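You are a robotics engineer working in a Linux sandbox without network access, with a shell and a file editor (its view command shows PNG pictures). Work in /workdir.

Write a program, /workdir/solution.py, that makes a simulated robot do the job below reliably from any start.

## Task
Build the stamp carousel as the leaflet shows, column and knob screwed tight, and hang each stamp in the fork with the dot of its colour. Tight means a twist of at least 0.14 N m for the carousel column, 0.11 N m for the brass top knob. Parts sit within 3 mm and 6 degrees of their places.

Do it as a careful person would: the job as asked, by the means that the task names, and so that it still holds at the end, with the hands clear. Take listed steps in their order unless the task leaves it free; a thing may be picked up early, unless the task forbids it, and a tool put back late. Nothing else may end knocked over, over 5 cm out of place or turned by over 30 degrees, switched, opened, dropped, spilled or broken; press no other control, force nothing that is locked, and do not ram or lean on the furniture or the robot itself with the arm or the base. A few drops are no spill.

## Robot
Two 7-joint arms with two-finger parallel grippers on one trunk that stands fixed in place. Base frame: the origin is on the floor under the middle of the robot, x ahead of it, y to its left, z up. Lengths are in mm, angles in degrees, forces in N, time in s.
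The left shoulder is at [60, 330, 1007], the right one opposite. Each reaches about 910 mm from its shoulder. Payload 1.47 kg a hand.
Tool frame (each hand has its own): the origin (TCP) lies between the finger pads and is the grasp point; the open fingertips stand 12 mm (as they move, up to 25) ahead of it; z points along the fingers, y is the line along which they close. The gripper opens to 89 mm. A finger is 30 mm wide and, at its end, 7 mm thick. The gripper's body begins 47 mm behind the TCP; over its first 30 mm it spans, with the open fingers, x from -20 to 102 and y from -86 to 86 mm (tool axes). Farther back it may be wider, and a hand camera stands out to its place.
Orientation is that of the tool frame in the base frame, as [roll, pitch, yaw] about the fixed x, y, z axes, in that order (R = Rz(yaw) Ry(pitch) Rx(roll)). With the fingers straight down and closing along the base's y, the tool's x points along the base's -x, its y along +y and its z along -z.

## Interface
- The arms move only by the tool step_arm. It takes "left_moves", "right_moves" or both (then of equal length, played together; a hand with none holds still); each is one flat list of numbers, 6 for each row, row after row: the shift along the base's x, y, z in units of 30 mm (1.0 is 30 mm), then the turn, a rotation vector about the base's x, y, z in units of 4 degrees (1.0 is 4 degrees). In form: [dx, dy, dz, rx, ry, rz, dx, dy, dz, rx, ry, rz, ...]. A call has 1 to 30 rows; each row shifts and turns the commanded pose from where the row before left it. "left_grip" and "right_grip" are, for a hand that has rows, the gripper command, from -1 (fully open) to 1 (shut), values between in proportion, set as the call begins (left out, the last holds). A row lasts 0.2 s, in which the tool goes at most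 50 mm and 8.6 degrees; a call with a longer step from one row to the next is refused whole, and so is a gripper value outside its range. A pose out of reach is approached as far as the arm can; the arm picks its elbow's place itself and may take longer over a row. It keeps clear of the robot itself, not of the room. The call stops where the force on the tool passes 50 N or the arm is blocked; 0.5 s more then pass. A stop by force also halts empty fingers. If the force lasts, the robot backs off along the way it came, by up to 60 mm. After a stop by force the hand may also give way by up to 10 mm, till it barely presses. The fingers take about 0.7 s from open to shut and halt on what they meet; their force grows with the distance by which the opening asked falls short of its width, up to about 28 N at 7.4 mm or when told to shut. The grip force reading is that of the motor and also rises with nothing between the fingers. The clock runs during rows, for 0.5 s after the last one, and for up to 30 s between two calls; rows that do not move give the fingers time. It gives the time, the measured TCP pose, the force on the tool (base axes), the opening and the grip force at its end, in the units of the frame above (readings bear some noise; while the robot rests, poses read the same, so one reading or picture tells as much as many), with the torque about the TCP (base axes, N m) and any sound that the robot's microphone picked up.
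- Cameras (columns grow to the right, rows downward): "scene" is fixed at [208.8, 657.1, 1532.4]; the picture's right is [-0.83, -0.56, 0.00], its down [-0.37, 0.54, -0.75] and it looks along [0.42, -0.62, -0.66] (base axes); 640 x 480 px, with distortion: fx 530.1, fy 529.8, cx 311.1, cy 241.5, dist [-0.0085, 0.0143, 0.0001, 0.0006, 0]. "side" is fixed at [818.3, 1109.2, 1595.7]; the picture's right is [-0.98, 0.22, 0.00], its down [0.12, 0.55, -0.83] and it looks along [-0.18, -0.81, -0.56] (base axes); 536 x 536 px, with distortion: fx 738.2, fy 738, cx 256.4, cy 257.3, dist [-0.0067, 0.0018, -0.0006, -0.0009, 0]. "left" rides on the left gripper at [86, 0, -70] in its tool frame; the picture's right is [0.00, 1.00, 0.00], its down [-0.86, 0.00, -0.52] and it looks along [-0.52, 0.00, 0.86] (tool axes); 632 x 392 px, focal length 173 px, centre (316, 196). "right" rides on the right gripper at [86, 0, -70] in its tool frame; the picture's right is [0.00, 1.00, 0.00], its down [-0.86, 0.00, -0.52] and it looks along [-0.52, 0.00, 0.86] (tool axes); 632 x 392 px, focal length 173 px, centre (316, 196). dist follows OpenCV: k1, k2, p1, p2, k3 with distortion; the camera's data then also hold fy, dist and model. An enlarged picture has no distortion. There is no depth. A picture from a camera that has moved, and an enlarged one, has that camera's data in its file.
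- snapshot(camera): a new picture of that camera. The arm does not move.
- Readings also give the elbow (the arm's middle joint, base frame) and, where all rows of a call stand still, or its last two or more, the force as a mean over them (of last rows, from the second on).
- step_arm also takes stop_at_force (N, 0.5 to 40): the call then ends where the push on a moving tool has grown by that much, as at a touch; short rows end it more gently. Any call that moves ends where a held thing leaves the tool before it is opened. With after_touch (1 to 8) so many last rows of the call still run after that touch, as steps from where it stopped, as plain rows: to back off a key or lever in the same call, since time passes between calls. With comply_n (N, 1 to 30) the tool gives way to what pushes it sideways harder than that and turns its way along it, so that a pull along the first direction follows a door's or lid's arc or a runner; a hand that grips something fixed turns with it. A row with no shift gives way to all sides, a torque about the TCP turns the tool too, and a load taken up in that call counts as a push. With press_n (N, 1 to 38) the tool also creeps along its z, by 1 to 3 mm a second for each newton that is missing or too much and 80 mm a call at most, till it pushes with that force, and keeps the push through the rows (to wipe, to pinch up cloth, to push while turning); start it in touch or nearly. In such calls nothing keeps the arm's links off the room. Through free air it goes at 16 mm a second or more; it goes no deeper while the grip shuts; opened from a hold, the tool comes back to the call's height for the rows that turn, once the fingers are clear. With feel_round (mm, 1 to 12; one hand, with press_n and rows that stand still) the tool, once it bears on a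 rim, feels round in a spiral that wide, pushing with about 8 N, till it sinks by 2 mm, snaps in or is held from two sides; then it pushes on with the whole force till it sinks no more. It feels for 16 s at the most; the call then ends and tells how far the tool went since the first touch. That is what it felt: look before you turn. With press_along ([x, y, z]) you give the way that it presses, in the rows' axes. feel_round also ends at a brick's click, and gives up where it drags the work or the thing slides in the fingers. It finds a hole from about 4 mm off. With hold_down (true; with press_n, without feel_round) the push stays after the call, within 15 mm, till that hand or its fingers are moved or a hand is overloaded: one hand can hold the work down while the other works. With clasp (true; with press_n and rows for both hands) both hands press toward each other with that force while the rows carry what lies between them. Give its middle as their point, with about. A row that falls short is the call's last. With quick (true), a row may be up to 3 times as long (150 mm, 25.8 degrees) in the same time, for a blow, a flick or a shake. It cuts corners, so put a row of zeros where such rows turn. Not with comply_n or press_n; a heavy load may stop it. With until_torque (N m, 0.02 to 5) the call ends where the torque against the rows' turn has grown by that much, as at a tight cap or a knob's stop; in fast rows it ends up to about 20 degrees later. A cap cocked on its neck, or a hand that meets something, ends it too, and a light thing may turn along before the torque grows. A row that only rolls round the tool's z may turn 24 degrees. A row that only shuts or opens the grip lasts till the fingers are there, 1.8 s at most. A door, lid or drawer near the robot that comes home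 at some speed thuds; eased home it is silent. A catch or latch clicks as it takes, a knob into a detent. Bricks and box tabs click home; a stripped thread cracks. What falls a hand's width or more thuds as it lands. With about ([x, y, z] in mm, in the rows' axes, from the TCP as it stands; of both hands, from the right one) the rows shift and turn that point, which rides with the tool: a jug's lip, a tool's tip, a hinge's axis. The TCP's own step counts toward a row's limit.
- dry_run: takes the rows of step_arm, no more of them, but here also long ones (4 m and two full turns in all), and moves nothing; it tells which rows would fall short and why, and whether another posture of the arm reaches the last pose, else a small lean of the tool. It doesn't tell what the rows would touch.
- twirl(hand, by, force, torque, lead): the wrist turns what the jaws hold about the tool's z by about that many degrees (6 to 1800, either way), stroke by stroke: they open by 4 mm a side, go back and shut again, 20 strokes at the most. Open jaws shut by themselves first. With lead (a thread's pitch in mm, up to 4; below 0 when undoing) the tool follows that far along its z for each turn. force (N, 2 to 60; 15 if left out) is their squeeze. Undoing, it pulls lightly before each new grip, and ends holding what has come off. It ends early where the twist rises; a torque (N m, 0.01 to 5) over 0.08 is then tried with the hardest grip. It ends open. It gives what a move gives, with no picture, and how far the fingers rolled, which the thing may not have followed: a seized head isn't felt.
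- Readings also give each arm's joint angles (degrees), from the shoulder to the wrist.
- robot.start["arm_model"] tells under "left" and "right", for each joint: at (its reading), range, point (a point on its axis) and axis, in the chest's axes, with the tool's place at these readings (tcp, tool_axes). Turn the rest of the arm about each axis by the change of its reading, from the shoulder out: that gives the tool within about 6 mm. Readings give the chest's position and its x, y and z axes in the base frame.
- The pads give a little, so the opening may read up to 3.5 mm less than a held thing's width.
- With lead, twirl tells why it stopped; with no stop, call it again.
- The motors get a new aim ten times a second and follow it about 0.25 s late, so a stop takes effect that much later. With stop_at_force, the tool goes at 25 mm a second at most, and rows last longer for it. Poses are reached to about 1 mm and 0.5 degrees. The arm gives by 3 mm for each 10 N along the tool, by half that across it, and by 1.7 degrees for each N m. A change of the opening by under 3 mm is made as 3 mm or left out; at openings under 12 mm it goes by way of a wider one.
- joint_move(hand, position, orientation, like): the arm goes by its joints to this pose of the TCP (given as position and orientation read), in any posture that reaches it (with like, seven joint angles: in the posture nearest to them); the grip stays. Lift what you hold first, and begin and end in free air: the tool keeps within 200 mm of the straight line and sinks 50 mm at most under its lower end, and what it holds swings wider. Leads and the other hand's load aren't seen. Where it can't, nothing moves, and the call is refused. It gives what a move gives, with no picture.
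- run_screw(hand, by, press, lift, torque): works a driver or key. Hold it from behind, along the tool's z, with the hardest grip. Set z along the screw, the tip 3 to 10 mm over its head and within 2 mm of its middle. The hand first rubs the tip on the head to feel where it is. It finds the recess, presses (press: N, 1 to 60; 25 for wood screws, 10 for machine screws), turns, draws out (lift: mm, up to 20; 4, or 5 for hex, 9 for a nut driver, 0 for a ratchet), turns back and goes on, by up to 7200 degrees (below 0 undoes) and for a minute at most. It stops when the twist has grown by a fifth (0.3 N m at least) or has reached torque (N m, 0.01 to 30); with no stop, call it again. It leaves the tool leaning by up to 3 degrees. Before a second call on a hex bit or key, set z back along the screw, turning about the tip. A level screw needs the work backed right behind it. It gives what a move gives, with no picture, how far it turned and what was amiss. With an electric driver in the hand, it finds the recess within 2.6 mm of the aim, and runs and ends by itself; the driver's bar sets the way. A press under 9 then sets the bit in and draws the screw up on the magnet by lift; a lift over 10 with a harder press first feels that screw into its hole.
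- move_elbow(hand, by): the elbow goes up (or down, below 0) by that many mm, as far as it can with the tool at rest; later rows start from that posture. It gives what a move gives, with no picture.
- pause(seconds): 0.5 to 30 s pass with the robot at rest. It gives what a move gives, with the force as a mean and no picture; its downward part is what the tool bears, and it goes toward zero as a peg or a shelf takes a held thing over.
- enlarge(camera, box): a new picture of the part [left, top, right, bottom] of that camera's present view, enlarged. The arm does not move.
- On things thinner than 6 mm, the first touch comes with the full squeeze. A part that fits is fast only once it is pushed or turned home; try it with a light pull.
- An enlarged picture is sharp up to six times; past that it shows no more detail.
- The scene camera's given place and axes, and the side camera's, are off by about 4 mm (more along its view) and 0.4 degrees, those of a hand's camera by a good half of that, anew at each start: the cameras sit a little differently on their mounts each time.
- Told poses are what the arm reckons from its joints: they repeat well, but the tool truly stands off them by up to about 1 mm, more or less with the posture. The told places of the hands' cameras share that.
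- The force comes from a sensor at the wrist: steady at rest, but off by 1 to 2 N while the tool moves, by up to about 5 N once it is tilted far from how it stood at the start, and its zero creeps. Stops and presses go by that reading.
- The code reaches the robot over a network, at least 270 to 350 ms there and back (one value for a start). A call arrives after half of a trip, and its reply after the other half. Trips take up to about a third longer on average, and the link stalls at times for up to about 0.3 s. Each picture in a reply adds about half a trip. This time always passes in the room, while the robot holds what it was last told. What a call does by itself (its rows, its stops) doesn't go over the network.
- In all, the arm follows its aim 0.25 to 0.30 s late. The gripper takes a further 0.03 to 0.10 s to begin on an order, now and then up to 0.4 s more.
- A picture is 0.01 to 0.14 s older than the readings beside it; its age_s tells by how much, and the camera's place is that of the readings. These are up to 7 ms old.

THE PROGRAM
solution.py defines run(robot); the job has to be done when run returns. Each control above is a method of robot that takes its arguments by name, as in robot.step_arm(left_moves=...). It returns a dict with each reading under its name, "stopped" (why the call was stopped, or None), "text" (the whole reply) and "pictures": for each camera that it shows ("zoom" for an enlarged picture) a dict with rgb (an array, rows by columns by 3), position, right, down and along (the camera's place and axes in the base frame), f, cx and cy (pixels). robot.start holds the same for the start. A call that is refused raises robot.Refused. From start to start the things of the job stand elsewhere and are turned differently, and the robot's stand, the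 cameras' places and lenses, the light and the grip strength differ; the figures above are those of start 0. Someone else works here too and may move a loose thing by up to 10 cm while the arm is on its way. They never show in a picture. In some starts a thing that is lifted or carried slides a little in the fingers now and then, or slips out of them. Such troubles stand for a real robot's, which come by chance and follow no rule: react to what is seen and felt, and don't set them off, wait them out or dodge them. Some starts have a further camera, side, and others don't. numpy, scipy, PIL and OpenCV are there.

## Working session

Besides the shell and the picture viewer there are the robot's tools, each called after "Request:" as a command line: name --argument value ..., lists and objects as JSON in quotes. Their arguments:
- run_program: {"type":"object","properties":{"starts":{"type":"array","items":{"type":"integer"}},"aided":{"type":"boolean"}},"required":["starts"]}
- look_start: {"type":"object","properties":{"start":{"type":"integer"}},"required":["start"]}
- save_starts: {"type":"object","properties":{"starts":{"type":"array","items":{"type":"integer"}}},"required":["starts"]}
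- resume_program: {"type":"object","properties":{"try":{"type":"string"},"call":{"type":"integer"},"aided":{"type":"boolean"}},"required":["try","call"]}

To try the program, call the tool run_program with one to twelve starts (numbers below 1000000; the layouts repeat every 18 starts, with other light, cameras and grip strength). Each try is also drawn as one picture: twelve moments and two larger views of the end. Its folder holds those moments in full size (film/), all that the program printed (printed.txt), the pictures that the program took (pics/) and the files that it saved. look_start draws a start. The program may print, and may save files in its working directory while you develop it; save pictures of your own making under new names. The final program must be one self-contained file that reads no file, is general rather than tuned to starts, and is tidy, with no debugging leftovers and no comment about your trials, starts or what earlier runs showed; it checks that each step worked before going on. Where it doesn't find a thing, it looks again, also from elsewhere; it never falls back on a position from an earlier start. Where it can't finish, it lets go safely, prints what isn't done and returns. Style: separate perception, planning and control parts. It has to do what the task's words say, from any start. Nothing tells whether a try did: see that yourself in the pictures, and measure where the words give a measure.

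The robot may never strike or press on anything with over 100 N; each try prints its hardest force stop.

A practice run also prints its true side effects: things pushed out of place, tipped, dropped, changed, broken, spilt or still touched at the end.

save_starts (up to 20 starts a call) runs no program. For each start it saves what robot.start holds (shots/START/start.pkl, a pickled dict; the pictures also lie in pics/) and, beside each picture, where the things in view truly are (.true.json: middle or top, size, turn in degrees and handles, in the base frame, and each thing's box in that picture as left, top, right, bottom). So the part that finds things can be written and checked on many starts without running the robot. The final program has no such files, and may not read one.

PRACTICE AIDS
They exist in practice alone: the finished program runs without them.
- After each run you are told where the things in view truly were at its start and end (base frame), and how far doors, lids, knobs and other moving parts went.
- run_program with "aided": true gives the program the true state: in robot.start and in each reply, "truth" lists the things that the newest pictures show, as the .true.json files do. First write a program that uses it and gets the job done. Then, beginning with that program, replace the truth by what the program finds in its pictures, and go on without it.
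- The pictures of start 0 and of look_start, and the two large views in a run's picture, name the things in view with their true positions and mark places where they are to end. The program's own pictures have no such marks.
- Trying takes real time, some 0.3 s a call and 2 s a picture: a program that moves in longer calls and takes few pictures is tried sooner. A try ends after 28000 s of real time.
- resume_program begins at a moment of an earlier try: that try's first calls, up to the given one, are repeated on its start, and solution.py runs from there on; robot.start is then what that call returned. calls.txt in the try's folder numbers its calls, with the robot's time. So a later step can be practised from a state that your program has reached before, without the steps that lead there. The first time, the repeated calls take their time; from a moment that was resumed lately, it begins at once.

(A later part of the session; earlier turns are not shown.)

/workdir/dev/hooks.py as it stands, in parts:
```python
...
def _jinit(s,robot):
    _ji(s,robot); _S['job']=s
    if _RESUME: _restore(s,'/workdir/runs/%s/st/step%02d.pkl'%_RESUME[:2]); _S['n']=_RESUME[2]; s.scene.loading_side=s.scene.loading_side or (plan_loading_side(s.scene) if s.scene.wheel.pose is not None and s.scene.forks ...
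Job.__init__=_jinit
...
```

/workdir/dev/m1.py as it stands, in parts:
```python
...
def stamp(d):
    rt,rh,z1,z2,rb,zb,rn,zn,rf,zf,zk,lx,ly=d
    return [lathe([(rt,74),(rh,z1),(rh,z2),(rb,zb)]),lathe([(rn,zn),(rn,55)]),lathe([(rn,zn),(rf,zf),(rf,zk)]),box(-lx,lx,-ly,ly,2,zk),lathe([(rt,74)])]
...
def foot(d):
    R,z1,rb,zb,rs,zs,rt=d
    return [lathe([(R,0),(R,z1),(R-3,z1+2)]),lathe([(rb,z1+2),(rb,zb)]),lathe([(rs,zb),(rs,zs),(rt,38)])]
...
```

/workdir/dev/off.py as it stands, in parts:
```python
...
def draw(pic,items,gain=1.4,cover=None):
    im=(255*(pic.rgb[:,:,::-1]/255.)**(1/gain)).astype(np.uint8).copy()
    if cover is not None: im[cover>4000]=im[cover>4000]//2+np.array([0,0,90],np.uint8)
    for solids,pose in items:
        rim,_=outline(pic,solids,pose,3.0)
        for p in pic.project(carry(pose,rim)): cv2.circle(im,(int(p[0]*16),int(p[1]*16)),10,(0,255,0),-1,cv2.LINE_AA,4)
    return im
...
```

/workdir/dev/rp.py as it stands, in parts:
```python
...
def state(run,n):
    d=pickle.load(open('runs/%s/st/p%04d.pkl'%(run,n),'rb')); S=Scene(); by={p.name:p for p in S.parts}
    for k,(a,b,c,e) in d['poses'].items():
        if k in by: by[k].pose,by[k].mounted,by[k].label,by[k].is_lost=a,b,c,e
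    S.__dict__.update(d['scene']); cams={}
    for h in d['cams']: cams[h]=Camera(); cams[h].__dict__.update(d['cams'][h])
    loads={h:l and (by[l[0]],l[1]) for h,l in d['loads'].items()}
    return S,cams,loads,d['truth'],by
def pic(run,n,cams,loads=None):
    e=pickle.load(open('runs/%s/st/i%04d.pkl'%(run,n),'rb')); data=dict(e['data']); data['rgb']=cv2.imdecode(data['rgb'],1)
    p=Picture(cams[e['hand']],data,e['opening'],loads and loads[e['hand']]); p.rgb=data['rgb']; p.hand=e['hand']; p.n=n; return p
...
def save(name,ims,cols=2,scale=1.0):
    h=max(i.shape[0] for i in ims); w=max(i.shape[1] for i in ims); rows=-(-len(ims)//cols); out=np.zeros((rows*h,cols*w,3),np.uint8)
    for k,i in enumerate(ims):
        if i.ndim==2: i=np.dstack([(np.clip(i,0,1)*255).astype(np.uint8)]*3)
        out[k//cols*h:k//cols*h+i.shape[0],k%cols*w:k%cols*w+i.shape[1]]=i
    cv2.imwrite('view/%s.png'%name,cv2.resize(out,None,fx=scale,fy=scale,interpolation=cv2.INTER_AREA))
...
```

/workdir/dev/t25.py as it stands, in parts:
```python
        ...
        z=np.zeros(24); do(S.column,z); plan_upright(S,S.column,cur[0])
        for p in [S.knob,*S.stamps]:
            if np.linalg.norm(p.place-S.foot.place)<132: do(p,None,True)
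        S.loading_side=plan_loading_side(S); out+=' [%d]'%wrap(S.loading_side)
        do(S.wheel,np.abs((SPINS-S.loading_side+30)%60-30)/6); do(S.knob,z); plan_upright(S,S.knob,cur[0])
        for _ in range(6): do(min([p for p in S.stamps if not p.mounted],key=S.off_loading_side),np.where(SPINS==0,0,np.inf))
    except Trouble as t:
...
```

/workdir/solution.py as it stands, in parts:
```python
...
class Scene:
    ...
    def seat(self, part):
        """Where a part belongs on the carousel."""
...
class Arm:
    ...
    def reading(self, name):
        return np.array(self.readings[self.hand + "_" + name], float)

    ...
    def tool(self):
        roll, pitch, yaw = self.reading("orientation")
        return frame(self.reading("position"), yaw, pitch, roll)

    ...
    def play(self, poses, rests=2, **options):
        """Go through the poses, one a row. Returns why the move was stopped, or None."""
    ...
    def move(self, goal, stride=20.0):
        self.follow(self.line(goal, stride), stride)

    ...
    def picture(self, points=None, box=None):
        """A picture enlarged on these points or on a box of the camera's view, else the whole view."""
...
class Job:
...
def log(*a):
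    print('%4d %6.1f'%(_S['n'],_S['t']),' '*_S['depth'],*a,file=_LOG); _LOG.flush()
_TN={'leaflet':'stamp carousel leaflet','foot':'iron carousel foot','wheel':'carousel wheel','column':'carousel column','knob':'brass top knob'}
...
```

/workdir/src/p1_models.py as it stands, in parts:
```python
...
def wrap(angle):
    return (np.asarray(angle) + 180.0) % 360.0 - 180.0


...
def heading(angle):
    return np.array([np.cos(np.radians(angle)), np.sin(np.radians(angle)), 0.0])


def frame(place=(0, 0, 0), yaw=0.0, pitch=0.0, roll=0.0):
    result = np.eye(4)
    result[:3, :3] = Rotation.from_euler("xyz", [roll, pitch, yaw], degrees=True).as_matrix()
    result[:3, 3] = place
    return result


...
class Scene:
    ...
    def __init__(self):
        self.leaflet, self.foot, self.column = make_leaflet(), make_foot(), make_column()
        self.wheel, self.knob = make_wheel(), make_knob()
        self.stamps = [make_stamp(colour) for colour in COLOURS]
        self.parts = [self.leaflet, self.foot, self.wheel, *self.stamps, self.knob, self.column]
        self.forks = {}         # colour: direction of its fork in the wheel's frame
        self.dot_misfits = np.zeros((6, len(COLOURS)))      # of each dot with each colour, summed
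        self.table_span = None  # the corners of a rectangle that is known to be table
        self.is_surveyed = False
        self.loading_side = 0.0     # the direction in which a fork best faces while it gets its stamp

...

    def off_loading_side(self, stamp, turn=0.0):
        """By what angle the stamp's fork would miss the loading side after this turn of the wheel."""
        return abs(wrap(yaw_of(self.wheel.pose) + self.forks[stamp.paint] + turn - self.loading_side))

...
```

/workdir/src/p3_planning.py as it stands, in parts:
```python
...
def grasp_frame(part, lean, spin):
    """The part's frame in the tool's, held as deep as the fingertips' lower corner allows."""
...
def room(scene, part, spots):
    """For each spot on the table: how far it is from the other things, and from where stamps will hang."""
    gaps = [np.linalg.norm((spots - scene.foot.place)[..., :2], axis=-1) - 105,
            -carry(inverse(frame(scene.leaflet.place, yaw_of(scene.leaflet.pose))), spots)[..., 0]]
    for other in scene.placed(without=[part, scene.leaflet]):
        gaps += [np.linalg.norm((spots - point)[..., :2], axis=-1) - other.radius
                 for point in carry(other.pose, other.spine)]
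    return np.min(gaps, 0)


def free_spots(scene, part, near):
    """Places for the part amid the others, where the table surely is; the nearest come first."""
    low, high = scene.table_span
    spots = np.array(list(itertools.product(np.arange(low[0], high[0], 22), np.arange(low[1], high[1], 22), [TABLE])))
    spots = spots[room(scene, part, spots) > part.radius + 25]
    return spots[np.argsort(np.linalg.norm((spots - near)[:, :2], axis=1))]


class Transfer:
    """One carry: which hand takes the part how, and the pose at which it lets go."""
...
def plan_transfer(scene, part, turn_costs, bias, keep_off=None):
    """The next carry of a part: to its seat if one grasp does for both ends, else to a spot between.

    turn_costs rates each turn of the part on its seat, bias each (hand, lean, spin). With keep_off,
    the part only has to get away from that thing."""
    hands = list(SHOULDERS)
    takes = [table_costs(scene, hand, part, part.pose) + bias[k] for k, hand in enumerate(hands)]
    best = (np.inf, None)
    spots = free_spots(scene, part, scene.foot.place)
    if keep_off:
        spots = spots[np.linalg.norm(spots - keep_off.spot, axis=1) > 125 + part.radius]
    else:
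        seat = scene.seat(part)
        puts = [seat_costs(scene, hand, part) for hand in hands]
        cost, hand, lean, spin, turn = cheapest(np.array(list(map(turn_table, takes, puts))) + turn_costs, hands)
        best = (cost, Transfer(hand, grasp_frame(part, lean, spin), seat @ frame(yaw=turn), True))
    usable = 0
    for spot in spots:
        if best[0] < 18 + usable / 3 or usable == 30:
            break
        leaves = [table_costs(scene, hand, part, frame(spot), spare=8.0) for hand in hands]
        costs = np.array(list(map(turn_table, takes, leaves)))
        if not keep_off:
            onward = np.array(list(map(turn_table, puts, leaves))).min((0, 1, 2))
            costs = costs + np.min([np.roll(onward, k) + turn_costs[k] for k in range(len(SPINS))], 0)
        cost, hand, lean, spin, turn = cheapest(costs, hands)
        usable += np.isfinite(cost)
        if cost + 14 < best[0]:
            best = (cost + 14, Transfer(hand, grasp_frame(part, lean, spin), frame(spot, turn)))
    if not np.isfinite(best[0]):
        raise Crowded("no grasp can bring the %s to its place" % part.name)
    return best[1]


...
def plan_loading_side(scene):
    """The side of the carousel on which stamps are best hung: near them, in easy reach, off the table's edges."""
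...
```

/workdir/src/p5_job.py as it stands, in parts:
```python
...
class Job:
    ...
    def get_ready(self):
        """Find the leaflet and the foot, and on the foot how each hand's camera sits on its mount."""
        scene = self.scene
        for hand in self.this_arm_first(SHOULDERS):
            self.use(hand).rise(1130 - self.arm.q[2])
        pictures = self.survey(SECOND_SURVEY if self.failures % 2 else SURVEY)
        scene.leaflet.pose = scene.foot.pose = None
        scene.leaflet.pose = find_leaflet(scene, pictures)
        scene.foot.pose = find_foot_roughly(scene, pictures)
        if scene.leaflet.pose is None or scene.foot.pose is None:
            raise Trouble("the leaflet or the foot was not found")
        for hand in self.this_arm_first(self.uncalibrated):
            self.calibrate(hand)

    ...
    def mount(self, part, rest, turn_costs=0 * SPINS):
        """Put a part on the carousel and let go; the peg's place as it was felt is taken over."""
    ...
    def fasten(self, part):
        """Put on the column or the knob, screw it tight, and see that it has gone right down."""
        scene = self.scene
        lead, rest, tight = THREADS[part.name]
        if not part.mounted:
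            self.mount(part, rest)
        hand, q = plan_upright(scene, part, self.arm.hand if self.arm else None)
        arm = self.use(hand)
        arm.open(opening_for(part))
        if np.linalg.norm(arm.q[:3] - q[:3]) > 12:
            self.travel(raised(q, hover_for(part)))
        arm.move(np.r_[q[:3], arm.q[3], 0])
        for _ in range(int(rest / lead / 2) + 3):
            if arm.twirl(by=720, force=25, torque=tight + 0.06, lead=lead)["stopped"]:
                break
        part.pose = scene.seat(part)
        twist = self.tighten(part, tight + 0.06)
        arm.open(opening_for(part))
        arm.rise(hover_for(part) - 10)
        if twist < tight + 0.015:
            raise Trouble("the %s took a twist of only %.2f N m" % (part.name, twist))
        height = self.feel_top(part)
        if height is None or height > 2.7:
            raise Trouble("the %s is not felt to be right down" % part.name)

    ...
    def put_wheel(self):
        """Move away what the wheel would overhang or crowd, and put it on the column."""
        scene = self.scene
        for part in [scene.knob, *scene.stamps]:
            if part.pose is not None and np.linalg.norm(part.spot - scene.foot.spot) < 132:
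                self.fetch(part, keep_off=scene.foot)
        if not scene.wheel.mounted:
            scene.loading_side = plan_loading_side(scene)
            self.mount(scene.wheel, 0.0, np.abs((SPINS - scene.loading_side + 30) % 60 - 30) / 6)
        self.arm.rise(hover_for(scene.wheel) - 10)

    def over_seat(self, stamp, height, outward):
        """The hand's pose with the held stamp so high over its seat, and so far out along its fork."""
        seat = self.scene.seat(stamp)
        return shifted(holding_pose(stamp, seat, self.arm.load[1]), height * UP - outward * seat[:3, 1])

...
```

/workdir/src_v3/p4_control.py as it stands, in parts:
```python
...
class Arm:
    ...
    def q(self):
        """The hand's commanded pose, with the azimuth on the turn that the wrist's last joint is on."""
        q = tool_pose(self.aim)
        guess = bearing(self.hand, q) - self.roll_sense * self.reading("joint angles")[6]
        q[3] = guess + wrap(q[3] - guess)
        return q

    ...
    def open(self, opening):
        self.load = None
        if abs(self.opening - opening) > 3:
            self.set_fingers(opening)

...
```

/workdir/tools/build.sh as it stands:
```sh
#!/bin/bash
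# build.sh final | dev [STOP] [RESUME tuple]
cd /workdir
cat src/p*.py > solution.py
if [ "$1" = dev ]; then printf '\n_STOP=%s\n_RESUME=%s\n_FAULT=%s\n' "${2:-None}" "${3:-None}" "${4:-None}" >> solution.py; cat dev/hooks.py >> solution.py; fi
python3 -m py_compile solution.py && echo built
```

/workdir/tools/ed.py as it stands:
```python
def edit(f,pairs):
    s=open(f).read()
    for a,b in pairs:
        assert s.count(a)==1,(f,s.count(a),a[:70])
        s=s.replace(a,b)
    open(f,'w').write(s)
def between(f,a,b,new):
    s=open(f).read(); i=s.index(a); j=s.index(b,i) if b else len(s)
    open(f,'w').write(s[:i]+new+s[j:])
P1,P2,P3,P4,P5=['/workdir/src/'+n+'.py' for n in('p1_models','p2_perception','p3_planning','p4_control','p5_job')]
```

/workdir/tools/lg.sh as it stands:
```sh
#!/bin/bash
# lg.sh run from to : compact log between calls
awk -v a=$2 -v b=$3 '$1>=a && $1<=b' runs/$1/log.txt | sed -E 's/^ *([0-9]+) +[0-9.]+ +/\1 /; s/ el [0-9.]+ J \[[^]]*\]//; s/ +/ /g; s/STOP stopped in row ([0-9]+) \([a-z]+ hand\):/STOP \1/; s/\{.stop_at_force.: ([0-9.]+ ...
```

View /workdir/view/k.png

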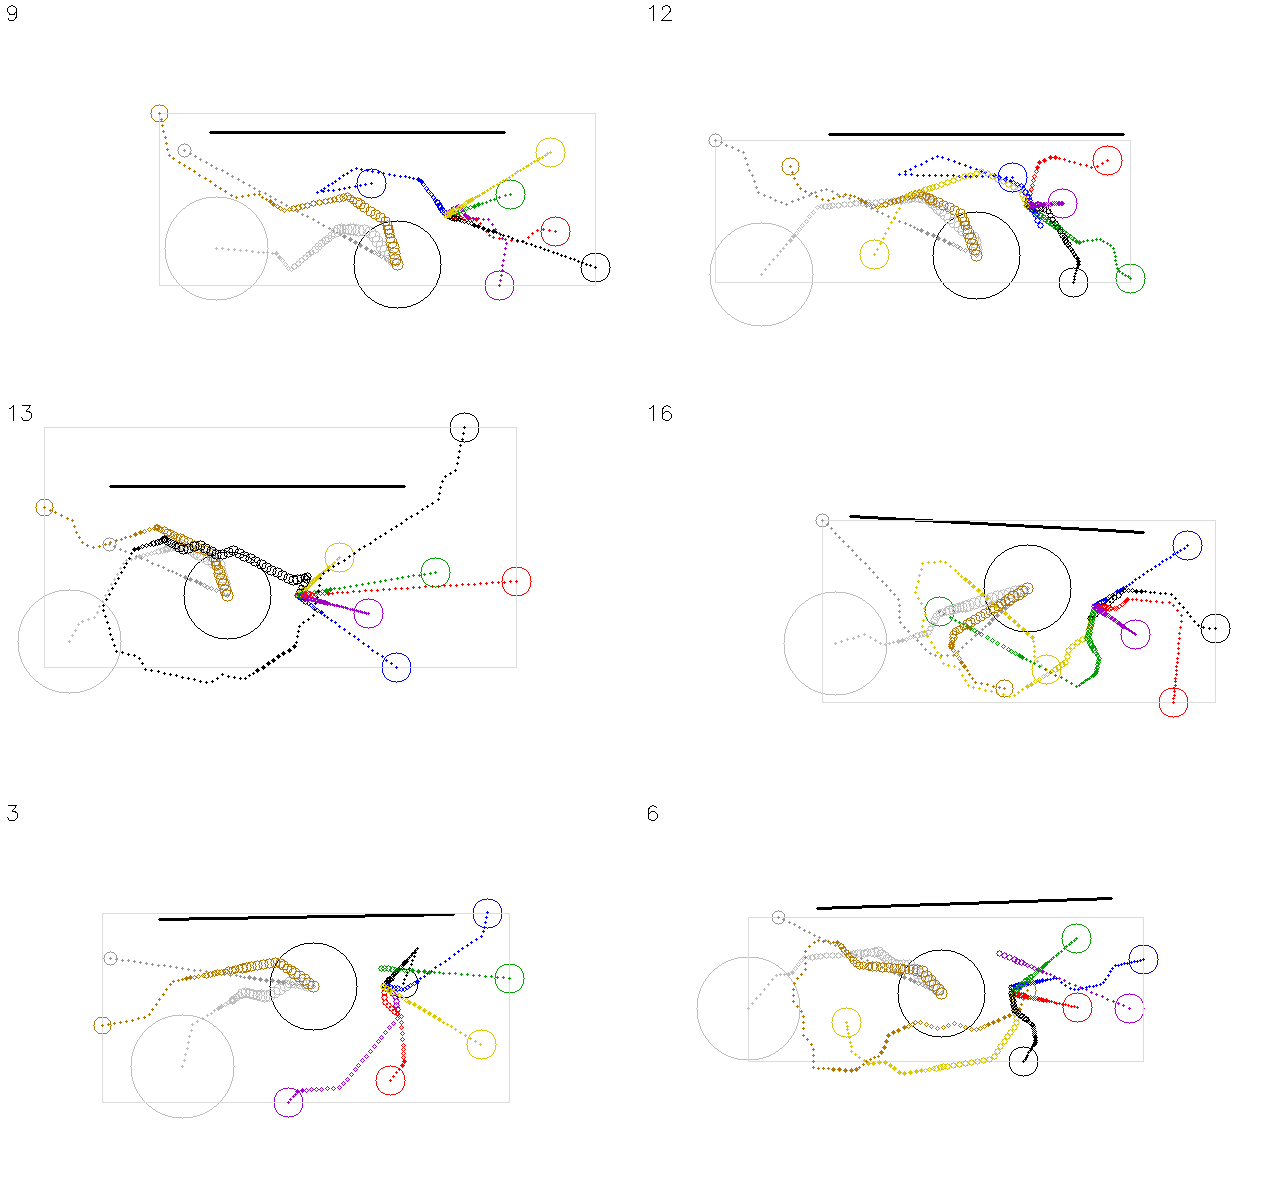

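```bash
cd /workdir; python3 - <<'E'
exec(open('/workdir/tools/ed.py').read())
edit(P1,[("        self.loading_side = 0.0     # the direction in which a fork best faces while it gets its stamp","        self.loading_side = None    # the direction in which a fork best faces while it gets its stamp"),
("    def off_loading_side(",'''    def loading_spot(self):
        """The spot on the table over which stamps are lifted to their forks."""
        return self.foot.spot + (0 if self.loading_side is None else 115 * heading(self.loading_side))

    def off_loading_side(''')])
edit(P3,[("""    gaps = [np.linalg.norm((spots - scene.foot.place)[..., :2], axis=-1) - 105,
""","""    gaps = [np.linalg.norm((spots - scene.foot.place)[..., :2], axis=-1) - 105,
            np.linalg.norm((spots - scene.loading_spot())[..., :2], axis=-1) - 10,
"""),
('''def free_spots(scene, part, near):
    """Places for the part amid the others, where the table surely is; the nearest come first."""
''','''def detour(spots, places):
    return sum(np.linalg.norm((spots - place)[..., :2], axis=-1) for place in places)


def free_spots(scene, part, *near):
    """Spots for the part amid the others, where the table surely is; those nearest to the places come first."""
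'''),
("    return spots[np.argsort(np.linalg.norm((spots - near)[:, :2], axis=1))]","    return spots[np.argsort(detour(spots, near))]"),
("""    spots = free_spots(scene, part, scene.foot.place)
""","""    goal = scene.loading_spot() if part in scene.stamps else scene.foot.spot
    spots = free_spots(scene, part, part.spot, goal, goal)
"""),
("""        usable += np.isfinite(cost)
        if cost + 14 < best[0]:
            best = (cost + 14, Transfer(hand, grasp_frame(part, lean, spin), frame(spot, turn)))
""","""        usable += np.isfinite(cost)
        cost += 14 + np.diff(detour(np.array([spots[0], spot]), [part.spot, goal, goal]))[0] / 50
        if cost < best[0]:
            best = (cost, Transfer(hand, grasp_frame(part, lean, spin), frame(spot, turn)))
"""),
])
edit(P5,[("""        scene = self.scene
        for part in [scene.knob, *scene.stamps]:
""","""        scene = self.scene
        scene.loading_side = plan_loading_side(scene)
        for part in [scene.knob, *scene.stamps]:
"""),("""            scene.loading_side = plan_loading_side(scene)
            self.mount(""","            self.mount(")])
s=open('dev/t25.py').read()
s=s.replace("        S.loading_side=plan_loading_side(S); out+=' [%d]'%wrap(S.loading_side)\n","").replace("        for p in [S.knob,*S.stamps]:\n","        S.loading_side=plan_loading_side(S); out+=' [%d]'%wrap(S.loading_side)\n        for p in [S.knob,*S.stamps]:\n")
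open('dev/t25.py','w').write(s)
s=open('dev/hooks.py').read()
s=s.replace("if s.scene.wheel.pose is not None and s.scene.forks else 0)","if s.scene.wheel.mounted else None)")
open('dev/hooks.py','w').write(s)
E
(python3 dev/t25.py 0 1 2 3 4 5 6 7 8 > /tmp/a.txt 2>&1 &  python3 dev/t25.py 9 10 11 12 13 14 15 16 17 > /tmp/b.txt 2>&1; wait); cat /tmp/a.txt /tmp/b.txt | sed -E 's/v[0-9]+\/100//g'; grep -n "=== STEP" runs/015_start0/log.txt
```

```text
0: colL0(253|50) [-105] wheL0(419|244) knoL0(419|256) pur*R0(311|0)R10(103|63)t-60 blaR20(345|69)t-60 yelR10(180|90)t-55 redR10(168|67)t-65 bluR10(178|68)t-60 greR10(293|60)t0 gap 6 4s max 0.2
1: colL0(214|49) [-90] kno*L0(120|0) wheL0(433|260) knoL0(348|246) purL0(188|75)t-60 yelL0(96|64)t-60 bluR0(345|69)t-60 greR0(265|60)t-45 blaR0(204|72)t-75 redR0(376|85)t0 gap 9 4s max 0.3
2: col*L20(295|0)R0(169|48) [-90] wheR0(308|248) kno*L0(149|0)R0(266|240) purR0(217|137)t-60 blaR10(274|77)t-55 greR0(117|85)t-65 redR0(242|75)t-40 bluR0(339|68)t-35 yelR10(176|75)t0 gap 9 5s max 0.2
3: colL0(310|51) [-90] bla*R0(50|0) wheL0(362|241) knoL0(417|252) blaR0(106|66)t-60 bluR10(229|73)t-60 redR0(178|137)t-60 purR0(289|253)t-45 greR0(214|69)t-75 yelR0(192|67)t0 gap 9 4s max 0.3
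4: colL0(368|60) [-75] wheL0(339|246) knoL0(288|254) bluR0(405|61)t-60 greR0(227|68)t-60 redR0(225|59)t-40 yelR0(155|59)t-80 blaR0(251|108)t-60 purR0(333|86)t0 gap 7 4s max 0.3
5: colL0(211|50) [-90] wheL0(333|264) kno*L20(265|0)L0(284|250) bluR0(326|94)t-60 yelR0(104|65)t-60 purR0(258|69)t-45 blaR0(295|67)t-75 redR0(128|64)t-60 greR0(264|84)t0 gap 6 6s max 0.2
6: col*L10(115|0)L0(158|50) [-90] kno*R0(69|0) wheL0(409|313) kno*R0(247|170)L0(316|281) redR0(126|66)t-60 yelR10(389|230)t-25 purR10(234|83)t-90 bluR0(242|61)t-65 greR0(155|80)t-60 blaR0(141|95)t0 gap 8 6s max 0.3
7: colL0(253|50) [-75] wheL0(388|259) knoL0(308|240) blaR0(251|86)t-60 bluL0(90|59)t-55 redR0(293|69)t-65 greR0(322|70)t-60 purR0(213|63)t-40 yelR0(245|71)t0 gap 8 4s max 0.3
8: colL0(201|50) [-60] blu*L0(58|0) wheL0(372|268) kno*L20(102|0)L0(319|250) blaR0(217|184)t-60 greR0(324|72)t-50 redR0(374|66)t-70 bluR0(121|64)t-60 purR0(169|65)t-50 yelR0(345|71)t0 gap 8 6s max 0.2
9: colL0(361|51) [-45] blu*R0(54|0) wheR0(375|265) knoL0(539|269) bluR0(233|74)t60 redR0(203|68)t60 greR0(127|63)t60 blaR0(255|66)t60 purR0(206|62)t60 yelR0(206|60)t0 gap 11 4s max 0.3
10: colL0(313|50) [-75] wheL0(338|245) knoL0(365|243) blaR0(284|129)t-60 greR0(154|124)t-55 bluR0(114|81)t-45 redR0(251|69)t-80 yelR0(337|85)t-60 purR0(87|56)t0 gap 8 4s max 0.2
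11: col*L20(131|0)L0(215|49) [-75] pur*R0(78|0) wheL0(356|273) knoL0(254|226) bluR0(240|72)t-60 blaR0(308|60)t-60 yelR0(356|69)t-60 purR0(103|63)t-60 redR0(161|68)t-60 greR0(186|84)t0 gap 5 8s max 0.2
12: colL0(461|51) [-45] blu*R0(197|0) wheL0(493|414) knoL0(416|260) greR0(227|191)t60 redR0(192|76)t60 blaR0(189|159)t40 bluR0(131|90)t80 purR0(94|65)t60 yelR0(323|221)t0 gap 9 5s max 0.3
13: colL0(201|50) [-90] wheL0(428|253) knoL0(426|251) purL0(138|59)t-60 yelL10(114|60)t-60 bluL0(206|66)t-60 bla*R30(322|0)L0(103|66)t-60 greR10(230|65)t-60 redR10(343|68)t0 gap 8 6s max 0.3
14: col*L10(102|0)L0(162|48) [-75] wheL10(431|267) kno*L20(306|0)R0(290|248) blaR0(162|72)t-50 yelR0(201|83)t-70 bluR0(285|69)t-60 purR0(97|62)t-50 greR0(225|66)t-60 redR0(140|71)t0 gap 9 8s max 0.3
15: col*L10(253|0)L0(169|48) [-90] wheL0(344|250) knoL0(279|254) bluR0(136|69)t-40 blaR10(308|93)t-80 yelR0(128|66)t-40 redR10(278|61)t-80 gre*R10(255|0)R0(130|66)t-60 purR0(278|69)t0 gap 6 4s max 0.2
16: col*L10(285|0)R0(158|50) [-105] yel*R0(50|0) gre*R0(354|86) wheR10(427|243) knoR0(330|245) bluR0(238|136)t60 yelR0(162|67)t60 blaR0(219|143)t60 greR0(117|69)t60 redR0(289|66)t60 purR0(102|64)t0 gap 8 6s max 0.3
17: col*L10(126|0)L0(172|49) [-105] wheL0(394|257) kno*R20(359|282)L0(282|248) purR10(323|70)t-60 yelR10(116|60)t-60 redR10(245|68)t-60 bluR10(139|70)t-35 blaR10(176|67)t-75 greR10(204|63)t0 gap 8 6s max 0.3
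1:   0    0.0  === STEP 0 call 0
36:  42   99.3  === STEP 1 call 42
54:  51  121.2  === STEP 2 call 51
107:  86  303.7  === STEP 3 call 86
144: 109  355.6  === STEP 4 call 109
198: 145  578.2  === STEP 5 call 145
244: 176  657.2  === STEP 6 call 176
286: 204  717.9  === STEP 7 call 204
333: 234  796.1  === STEP 8 call 234
377: 260  861.4  === STEP 9 call 260
452: 308  978.2  === STEP 10 call 308
523: 352 1082.6  === STEP 11 call 352
```

```bash
cd /workdir; grep "=== STEP 5" runs/015_start1/log.txt; tools/build.sh dev 8 '("015_start1",5,'$(grep "=== STEP 5" runs/015_start1/log.txt | awk '{print $NF}')')'; cat >> solution.py <<'E'
_ph=Job.put_home
def _probe(s,stamp):
    arm=s.arm
    if _S.setdefault('probes',0)<2:
        _S['probes']+=1; arm.move(s.over_seat(stamp,6,3)); F0=arm.reading('force'); out=-s.scene.seat(stamp)[:3,1]
        for o in np.arange(2.5,-6,-0.5):
            arm.play([s.over_seat(stamp,6,o)]); f=(arm.reading('force')-F0)@out
            log('PROBE o %.1f true %.2f f %.2f'%(o,(arm.tool[:3,3]-s.over_seat(stamp,6,0)[:3])@out,f))
            if f>4: break
        arm.picture(); log('T',_S['truth'][stamp.name.replace('stamp','office stamp')],_S['truth'][_TN['wheel']],_S['truth'][_TN['foot']])
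    _ph(s,stamp)
Job.put_home=_probe
E
```

```text
 174  645.4  === STEP 5 call 174
built
```

Request:
resume_program --try "015_start1" --call 174 --aided true

```text
start 1: the program ran to its end; ended at 948 s after 135 calls; force stops 0; side effects: none; picture: runs/016_start1/film.png
truly, at the start (base frame, mm): iron carousel foot middle [564.0, 144.0, 819.0], turned 4.0 degrees; carousel wheel middle [544.0, 399.0, 811.0], turned 3.0 degrees; red office stamp middle [717.0, -266.0, 837.0], turned -61.0 degrees; yellow office stamp middle [586.0, -14.0, 837.0], turned -32.0 degrees; green office stamp middle [654.0, -170.0, 837.0], turned 91.0 degrees; blue office stamp middle [509.0, -265.0, 837.0], turned -53.0 degrees; purple office stamp middle [565.0, -79.0, 837.0], turned -97.0 degrees; black office stamp middle [475.0, -63.0, 837.0], turned -99.0 degrees; carousel column middle [700.0, 287.0, 869.0], turned -37.0 degrees; brass top knob middle [465.0, 159.0, 813.0], turned -12.0 degrees
truly, at the end (base frame, mm): iron carousel foot middle [565.0, 144.0, 819.0], turned 4.0 degrees; carousel wheel middle [565.0, 144.0, 940.0], turned 58.0 degrees; red office stamp middle [717.0, -266.0, 837.0], turned -61.0 degrees; yellow office stamp middle [586.0, -14.0, 837.0], turned -32.0 degrees; green office stamp middle [566.0, 200.0, 916.0], turned 179.0 degrees; blue office stamp middle [517.0, 173.0, 916.0], turned -120.0 degrees; purple office stamp middle [515.0, 118.0, 916.0], turned -62.0 degrees; black office stamp middle [475.0, -63.0, 837.0], turned -99.0 degrees; carousel column middle [565.0, 144.0, 894.0], turned -50.0 degrees; brass top knob middle [565.0, 144.0, 966.0], turned -28.0 degrees; top tissue drawer middle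 [598.0, -25.0, 666.0], slid to 0.0 (shut 0.0, open 336.0)
truly, parts that move: top tissue drawer slides from 0 (shut) to 336 (open) mm: 0 at the start, 0 to 0 on the way, 0 at the end; top card drawer slides from 0 (shut) to 336 (open) mm: 0 at the start, 0 to 0 on the way, 0 at the end; third tissue drawer slides from 0 (shut) to 336 (open) mm: 0 at the start, 0 to 0 on the way, 0 at the end; third card drawer slides from 0 (shut) to 336 (open) mm: 0 at the start, 0 to 0 on the way, 0 at the end
Not done: hang the red stamp, hang the yellow stamp, hang the black stamp
CHECK red [380.7 -79.  -81.3   0. ] yellow [102.8 -79.  -39.6   0. ] black [169.1 -79.  -75.5   0. ]
end t=945 calls=306 cpu=10
```

```bash
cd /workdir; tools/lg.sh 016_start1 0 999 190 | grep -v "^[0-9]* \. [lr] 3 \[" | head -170
```

```text
174 loading 270
174 === STEP 5 call 174
174 > hang green stamp
174 > slide_in green stamp
174 > fetch green stamp 
174 > read_label green stamp
174 > look_at_side green stamp (-1,1)
174 > park
175 . l 18 [ 399.9 499.6 1130.2 24.9 0.1] F [-0.3 0.2 -0.2] tw -0.030 w 0.0 
176 . r 22 [ 665.2 -165.7 902.1 15.1 -0.1] F [ 0.6 0.3 -0.4] tw -0.020 w 88.8 
177 seen green stamp 0.72 [ 655.5 -168.5 800. ] -88.5/0.0 ERR [1.54 1.46 0. ] yaw -179.5 tilt 0
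177 > measure_carousel [549.9 89.3 961. -60.1 0. ]
178 . r 18 [ 476.8 176.7 1012.3 -20.2 -0.1] F [ 0.6 0. -0.4] tw -0.020 w 88.8 
180 . r 5 [ 472. 160.4 1012.7 -10.2 -0.1] F [ 0.5 -0.3 0. ] tw -0.010 w 88.8 
181 near wheel 0.95 d [-0.29 0.19 0. ] ERR [0.38 0.12 0.5 ] yaw -0.1 tilt 0
181 > pick green stamp T(right to [-60. 0.] lean 0 [550. 89. 879.])True 
182 . r 1 {'right_grip': -0.03370786516853941} [ 472. 160.4 1012.7 -10.2 -0.1] F [ 0.7 -0.3 -0.4] tw -0.010 w 45.6 
183 . r 17 [ 655.7 -168.5 927.5 46.7 0.1] F [0.4 0.1 0.1] tw -0.020 w 45.6 
185 seen green stamp 0.72 [ 655.1 -168.1 800. ] 92.8/0.0 ERR [1.11 1.92 0. ] yaw 1.8 tilt 0
185 > grip green stamp [-0. -0. 82.] 135.0/180.0
186 . r 5 [ 655.5 -168.2 907.7 48. 0.2] F [0.8 0. 0. ] tw -0.019 w 45.6 
187 . r 8 f4.0 [ 655.8 -168.1 881.2 47.9 -0.3] F [ 0.4 -0.1 -0.3] tw -0.010 w 45.6 
189 . r 1 {'right_grip': 1.0} [ 655.8 -167.9 881.4 48. -0.3] F [ 0.5 -0.1 0. ] tw -0.010 w 24.0 
190 . r 6 [ 655.8 -167.5 897.6 48. -0.3] F [ 0.3 -0.1 -0.5] tw -0.010 w 24.0 
191 infingers 0.55 before ERR [0.71 1.34 0.58] yaw 1.7 tilt 0
191 load green stamp d [0.01 0. 1.03] rot [0.01 0. 1.36] end [0.01 0. 1.03] w 24.0 ERR [ 1.45 1.12 -0.83] yaw 0.5 tilt 0
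191 < pick True 
191 < fetch [549.6 89.5 879. ] -15.1/0.0 
191 route 0.1s (655,-167,18) (635,-130,18) (648,-81,18) (656,-32,18) (639,0,36) (607,26,54) (577,19,91) (538,47,91)
192 . r 23 [538.5 47.6 971.1 -58.6 -0.6] F [ 0.6 -0.1 -0.3] tw -0.019 w 24.0 
193 infingers 0.46 before ERR [-0.07 -0.02 -1.31] yaw -0.2 tilt 0
193 load green stamp d [-0. 0. -0.12] rot [-0.01 0. -0.36] end [ 0. 0. -0.12] w 24.0 ERR [-0.1 -0.88 -1.2 ] yaw 0.2 tilt 0
194 . r 4 [538.4 47.6 971.1 -59.1 -0.1] F [ 0.4 0. -0.7] tw -0.010 w 24.0 
195 . r 18 f2.5 [549.8 86.3 971.2 -59.1 -0.1] F [ 0.5 0. -0.7] tw -0.010 w 24.0 
195 > turn_wheel green stamp
196 . r 14 f4.0 [ 512.2 113.8 970.9 -103.7 -0.1] F [ 0.4 -0.1 -0.6] tw -0.020 w 24.0 
197 . r 4 [ 512.5 114.2 967.4 -103.7 -0.1] F [ 0.6 0.1 -0.4] tw -0.020 w 24.0 
198 PROBE o 2.5 true 1.57 f 0.24
199 PROBE o 2.0 true 1.57 f 0.15
200 PROBE o 1.5 true 1.52 f 0.01
201 PROBE o 1.0 true 1.52 f -0.12
202 PROBE o 0.5 true -0.08 f 0.14
203 PROBE o 0.0 true -0.08 f 0.00
204 PROBE o -0.5 true -0.33 f 0.89
205 PROBE o -1.0 true -0.33 f 1.30
206 PROBE o -1.5 true -0.82 f 3.19
207 PROBE o -2.0 true -0.75 f 4.07
208 T {'name': 'green office stamp', 'centre': [517.0, 118.0, 924.0], 'size': [40.0, 24.0, 74.0], 'yaw': -61.0, 'tilt': 0, 'foot_top_z': [886.0, 961.0]} {'name': 'carousel wheel', 'centre': 
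208 > put_home green stamp
209 . r 5 [ 513.5 113.6 966.9 -104.1 -0.4] F [ 0.6 -0.4 -0.7] tw -0.019 w 24.0 
210 . r 11 f2.0 [ 515.6 116.1 967.6 -104.1 -0.4] F [ 0.1 -0.5 -0.7] tw -0.019 w 24.0 STOP 9 touch
212 . r 14 f2.0 [ 515.3 115.2 959.6 -103.6 -0.4] F [0.8 0. 0.4] tw -0.009 w 24.0 STOP 11 touch
212 > release
213 . r 1 {'right_grip': -0.03370786516853941} [ 515.3 115.2 959.5 -103.6 -0.4] F [ 0.5 0.1 -0.2] tw -0.009 w 45.6 
214 . r 6 [ 515.3 115.3 992.9 -103.6 -0.4] F [ 0.6 -0.3 -0.1] tw -0.019 w 45.6 
214 > review green stamp
214 > park
215 . r 25 [ 399.7 -500.3 1129.9 -24.8 -0.3] F [ 0.9 -0.1 -0.4] tw -0.010 w 45.6 
216 . l 1 {'left_grip': -1.0} [ 400.1 499.4 1130.2 24.9 0.1] F [-0.3 0.5 0. ] tw -0.030 w 88.3 
217 . l 17 [ 507.1 133.1 1033. 9.8 14.9] F [-0.3 0.4 -0.3] tw -0.030 w 88.3 
219 . l 15 [ 545.1 197.6 1033.2 -70. 15.1] F [ 0. 0.4 -0.2] tw -0.034 w 88.3 
220 near wheel 0.94 d [0.07 0.09 0. ] ERR [-0.54 0.21 0.5 ] yaw 0.3 tilt 0
220 near green stamp 0.75 d [0.55 0.81 0. ] ERR [-0.35 0.33 0. ] yaw 0.6 tilt 0
220 > look_at_side green stamp (-1)
221 . l 21 [367.4 48.4 929.7 24.7 30. ] F [ 0. 0.6 -0.1] tw -0.028 w 88.3 
222 hanging green stamp sharp 54.4 lab 1.00 misturn 0.3 ERR [-0.35 0.33 0. ] yaw 0.6 tilt 0
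222 < review None [] ERR [-0.54 0.21 0.5 ] yaw 0.3 tilt 0
222 === STEP 6 call 222
222 > hang blue stamp
222 > slide_in blue stamp
222 > fetch blue stamp 
222 > read_label blue stamp
222 > look_at_side blue stamp (-1,1)
222 > park
223 . l 22 [ 399.3 500.2 1129.8 25.2 0.3] F [-0.5 0.2 -0.2] tw -0.040 w 88.3 
224 . r 20 [ 533. -204.1 893. -16.9 0.2] F [ 0.7 -0.3 -0.2] tw -0.010 w 45.6 
225 seen blue stamp 0.84 [ 510.4 -264.3 800. ] -53.0/0.0 ERR [1.42 0.65 0. ] yaw 0.0 tilt 0
225 > measure_carousel [563.8 87.6 961. 59.3 0. ]
226 . r 24 [ 579.8 51.4 1013.1 99.1 -0.1] F [ 0.6 -0.2 -0.7] tw -0.020 w 45.6 
228 . r 15 [ 476.4 112.7 1013.1 19.2 0.1] F [ 0.6 -0.2 -0.5] tw -0.010 w 45.6 
229 near wheel 0.95 d [0.48 0.55 0. ] ERR [-0.06 0.76 0.5 ] yaw 0.3 tilt 0
229 > pick blue stamp T(right to [59. 0.] lean 0 [564. 88. 879.])True 
230 . r 17 [ 511. -264.6 927.6 7.2 0.1] F [ 0.5 0.1 -0.1] tw -0.020 w 45.6 
232 seen blue stamp 0.78 [ 510. -264.1 800. ] -53.6/0.0 ERR [1.02 0.89 0. ] yaw -0.6 tilt 0
232 > grip blue stamp [ 0. 0. 82.] -120.0/180.0
233 . r 5 [ 511.1 -263.8 907.2 6.7 -0.3] F [ 0.4 -0.3 -0.3] tw -0.020 w 45.6 
234 . r 8 f4.0 [ 510.3 -263.2 882.3 6.2 -0.2] F [ 0.4 -0.1 0.1] tw -0.010 w 45.6 
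236 . r 1 {'right_grip': 1.0} [ 510.4 -263.2 882.5 6.2 -0.2] F [ 0.8 -0.2 -0.2] tw -0.010 w 23.6 
237 . r 6 [ 511. -263.7 898.6 6.2 -0.2] F [ 0.8 -0.1 -0.5] tw -0.010 w 23.6 
238 infingers 0.79 before ERR [ 0.01 1.88 -0.75] yaw -0.6 tilt 1
238 load blue stamp d [0. 0. 1.01] rot [-0. -0. -0.81] end [0. 0. 1.01] w 23.6 ERR [ 0.52 1.25 -1.91] yaw 0.3 tilt 1
238 < pick True 
238 < fetch [564.2 88.2 879. ] -0.7/0.0 
238 route 0.2s (510,-263,17) (520,-203,17) (566,-165,17) (623,-124,17) (634,-63,17) (644,-2,38) (622,35,70) (563,45,91)
239 . r 29 [564.5 45.1 972.6 58.3 0. ] F [ 0.5 0. -0.5] tw -0.020 w 23.6 
240 infingers 0.61 before ERR [-0.26 2.29 -0.46] yaw 0.3 tilt 1
240 load blue stamp d [0. 0. 0.35] rot [-0. 0.01 0.43] end [0.01 0.01 0.35] w 23.6 ERR [ 0.13 1.96 -1.27] yaw -0.1 tilt 1
241 . r 4 [564.5 45.1 972.4 58.8 0. ] F [ 0.6 -0.3 -0.4] tw -0.020 w 23.6 
242 . r 18 f2.5 [564.2 85.9 972.6 58.8 0. ] F [ 0.8 -0.2 -0.3] tw -0.010 w 23.6 
242 > turn_wheel blue stamp
243 . r 18 f4.0 [512.6 116.3 973. -1.3 0. ] F [ 0.8 -0.1 -0.4] tw -0.010 w 23.6 
244 . r 4 [512.8 116. 969. -1.3 0. ] F [ 0.3 -0.2 -0.4] tw -0.010 w 23.6 
245 PROBE o 2.5 true 2.67 f -0.40
246 PROBE o 2.0 true 1.71 f -0.49
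247 PROBE o 1.5 true 1.71 f -0.57
248 PROBE o 1.0 true 1.28 f -0.43
249 PROBE o 0.5 true 0.31 f -0.15
250 PROBE o 0.0 true 0.10 f -0.44
251 PROBE o -0.5 true -1.21 f -0.13
252 PROBE o -1.0 true -1.11 f -0.35
253 PROBE o -1.5 true -1.16 f -0.22
254 PROBE o -2.0 true -1.74 f 0.50
255 PROBE o -2.5 true -1.69 f 0.59
256 PROBE o -3.0 true -2.05 f 2.83
257 PROBE o -3.5 true -2.65 f 3.62
258 PROBE o -4.0 true -3.36 f 4.26
259 T {'name': 'blue office stamp', 'centre': [516.0, 119.0, 924.0], 'size': [40.0, 24.0, 74.0], 'yaw': -59.0, 'tilt': 4, 'foot_top_z': [885.0, 962.0]} {'name': 'carousel wheel', 'centre': [
259 > put_home blue stamp
260 . r 6 [514.7 115.4 969.7 -1.3 0. ] F [ 0.7 -0.3 -0.6] tw -0.020 w 23.6 
261 . r 11 f2.0 [518.7 118.3 969.1 -1.8 -0.1] F [ 0.5 -0.5 -0.7] tw -0.020 w 23.6 STOP 11 touch
263 . r 14 f2.0 [517.8 117.8 960.9 -1.8 -0.1] F [ 0.9 -0.2 0.2] tw -0.010 w 23.6 STOP 12 touch
263 > release
264 . r 1 {'right_grip': -0.03370786516853941} [517.8 117.8 960.9 -1.8 -0.1] F [ 0.7 -0.4 -0.1] tw -0.010 w 45.6 
265 . r 6 [517.5 117.9 992.5 -1.8 -0.1] F [ 0.5 -0.1 -0.3] tw -0.000 w 45.6 
265 > review blue stamp
265 > park
266 . r 25 [ 401. -501. 1129.6 -24.9 -0.1] F [ 1.1 0.1 -0.4] tw -0.010 w 45.6 
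267 . l 18 [ 511.9 121.2 1033. 24.1 14.9] F [-0.2 0.7 0. ] tw -0.039 w 88.3 
269 . l 15 [ 533.3 193. 1032.6 -56.1 15.4] F [-0.1 0.4 -0.5] tw -0.034 w 88.3 
270 near wheel 0.94 d [-0.39 -0.49 0. ] ERR [-0.45 0.26 0.5 ] yaw 0.3 tilt 0
270 near green stamp 0.73 d [ 0.15 -0.75 0. ] ERR [-0.48 0.21 0. ] yaw 0.6 tilt 0
270 near blue stamp 0.82 d [0.88 0.24 0. ] ERR [-0.38 0.63 0. ] yaw -2.1 tilt 0
270 > look_at_side blue stamp (-1)
271 . l 12 [350.1 83. 944.1 -25. 15.2] F [-0.4 0.7 -0.2] tw -0.027 w 88.3 
272 hanging blue stamp sharp 34.5 lab 1.00 misturn 2.0 ERR [-0.38 0.63 0. ] yaw 0.4 tilt 0
272 < review None [] ERR [-0.45 0.26 0.5 ] yaw 0.3 tilt 0
272 === STEP 7 call 272
272 > hang purple stamp
272 > slide_in purple stamp
272 > fetch purple stamp 
272 > read_label purple stamp
272 > look_at_side purple stamp (-1,1)
272 > park
273 . l 21 [ 400.5 500.2 1130. 25.2 0. ] F [-0.5 0.4 -0.1] tw -0.030 w 88.3 
274 . r 23 [ 645.9 -174. 859.8 51.3 14.9] F [ 0.8 -0.8 -0.1] tw -0.013 w 45.6 
275 seen purple stamp 0.80 [565.9 -77.9 800. ] -96.9/0.0 ERR [0.89 1.13 0. ] yaw 0.1 tilt 0
275 > measure_carousel [562.9 87.7 961. 88.3 0. ]
276 . r 16 [ 586.6 53.1 1012.5 103.2 0. ] F [ 0.5 -0.1 -0.2] tw -0.010 w 45.6 
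278 . r 12 [ 503.4 74.6 1013. 48.3 0.2] F [ 0.7 -0.1 -0.6] tw -0.020 w 45.6 
279 near wheel 0.95 d [0.27 1.03 0. ] ERR [-0.18 1.3 0.5 ] yaw 0.3 tilt 0
279 > pick purple stamp T(right to [88. 0.] lean 0 [563. 89. 879.])True 
280 . r 14 [566.7 -77.6 926.8 -7. -0.1] F [ 0.6 -0.1 -0.3] tw -0.010 w 45.6 
282 seen purple stamp 0.85 [565.5 -78.8 800. ] 83.5/0.0 ERR [0.48 0.19 0. ] yaw -179.5 tilt 0
282 > grip purple stamp [ 0. 0. 82.] -90.0/180.0
283 . r 5 [566.1 -79. 907.9 -6.5 -0.1] F [ 0.6 -0.1 -0.6] tw -0.010 w 45.6 
284 . r 8 f4.0 [566. -78.8 881.7 -6.5 -0.1] F [ 0.7 -0.1 0. ] tw -0.010 w 45.6 
286 . r 1 {'right_grip': 1.0} [566. -78.7 882. -6.5 -0.1] F [ 0.6 -0.2 -0.5] tw -0.010 w 24.0 
287 . r 6 [566.2 -78.8 897.4 -6.5 -0.1] F [ 0.5 0. -0.7] tw -0.010 w 24.0 
288 infingers 0.78 before ERR [ 0.32 0.68 -0.26] yaw 0.4 tilt 0
288 load purple stamp d [ 0. -0. 1.18] rot [ 0. -0. 0.57] end [ 0. -0. 1.18] w 24.0 ERR [ 0.6 0.27 -1.78] yaw -0.1 tilt 0
288 < pick True 
288 < fetch [563.2 88.7 879. ] -1.7/0.0 
288 route 0.1s (565,-78,17) (551,-66,17) (530,-47,17) (520,-24,31) (519,-7,50) (527,11,74) (544,28,91) (561,45,91)
289 . r 18 [561.7 46. 971.5 88.9 0. ] F [ 0.4 0. -0.7] tw -0.010 w 24.0 
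290 infingers 0.68 before ERR [-0.59 1.48 -1.09] yaw 0.2 tilt 0
290 load purple stamp d [0. 0. 0.41] rot [-0. -0. -0.14] end [0. 0. 0.41] w 24.0 ERR [-0.31 1.48 -2.09] yaw 0.5 tilt 0
291 . r 4 [561.8 46. 972.7 88.9 0. ] F [ 0.9 -0.1 -0.5] tw -0.010 w 24.0 
292 . r 18 f2.5 [563.3 87.2 972.9 88.9 0. ] F [ 0.6 -0.2 -0.9] tw 0.000 w 24.0 
292 > turn_wheel purple stamp
293 . r 18 f4.0 [513. 118.1 973.1 28.9 0.2] F [ 0.6 0.1 -0.4] tw -0.010 w 24.0 
```

```bash
cd /workdir; cat > dev/t26.py <<'E'
exec(open('/workdir/dev/rp.py').read())
run=sys.argv[1]; ims=[]
for n in map(int,sys.argv[2:]):
    S,cams,loads,T,by=state(run,n); p=pic(run,n,cams,loads)
    ims.append(draw(p,[(q.solids[:1],q.pose) for q in S.stamps if q.pose is not None]))
save('k',ims,2)
E
python3 dev/t26.py 016_start1 177 222 272 $(grep hanging runs/016_start1/log.txt | tail -1 | awk '{print $1}')
```

```text
(no output)
```

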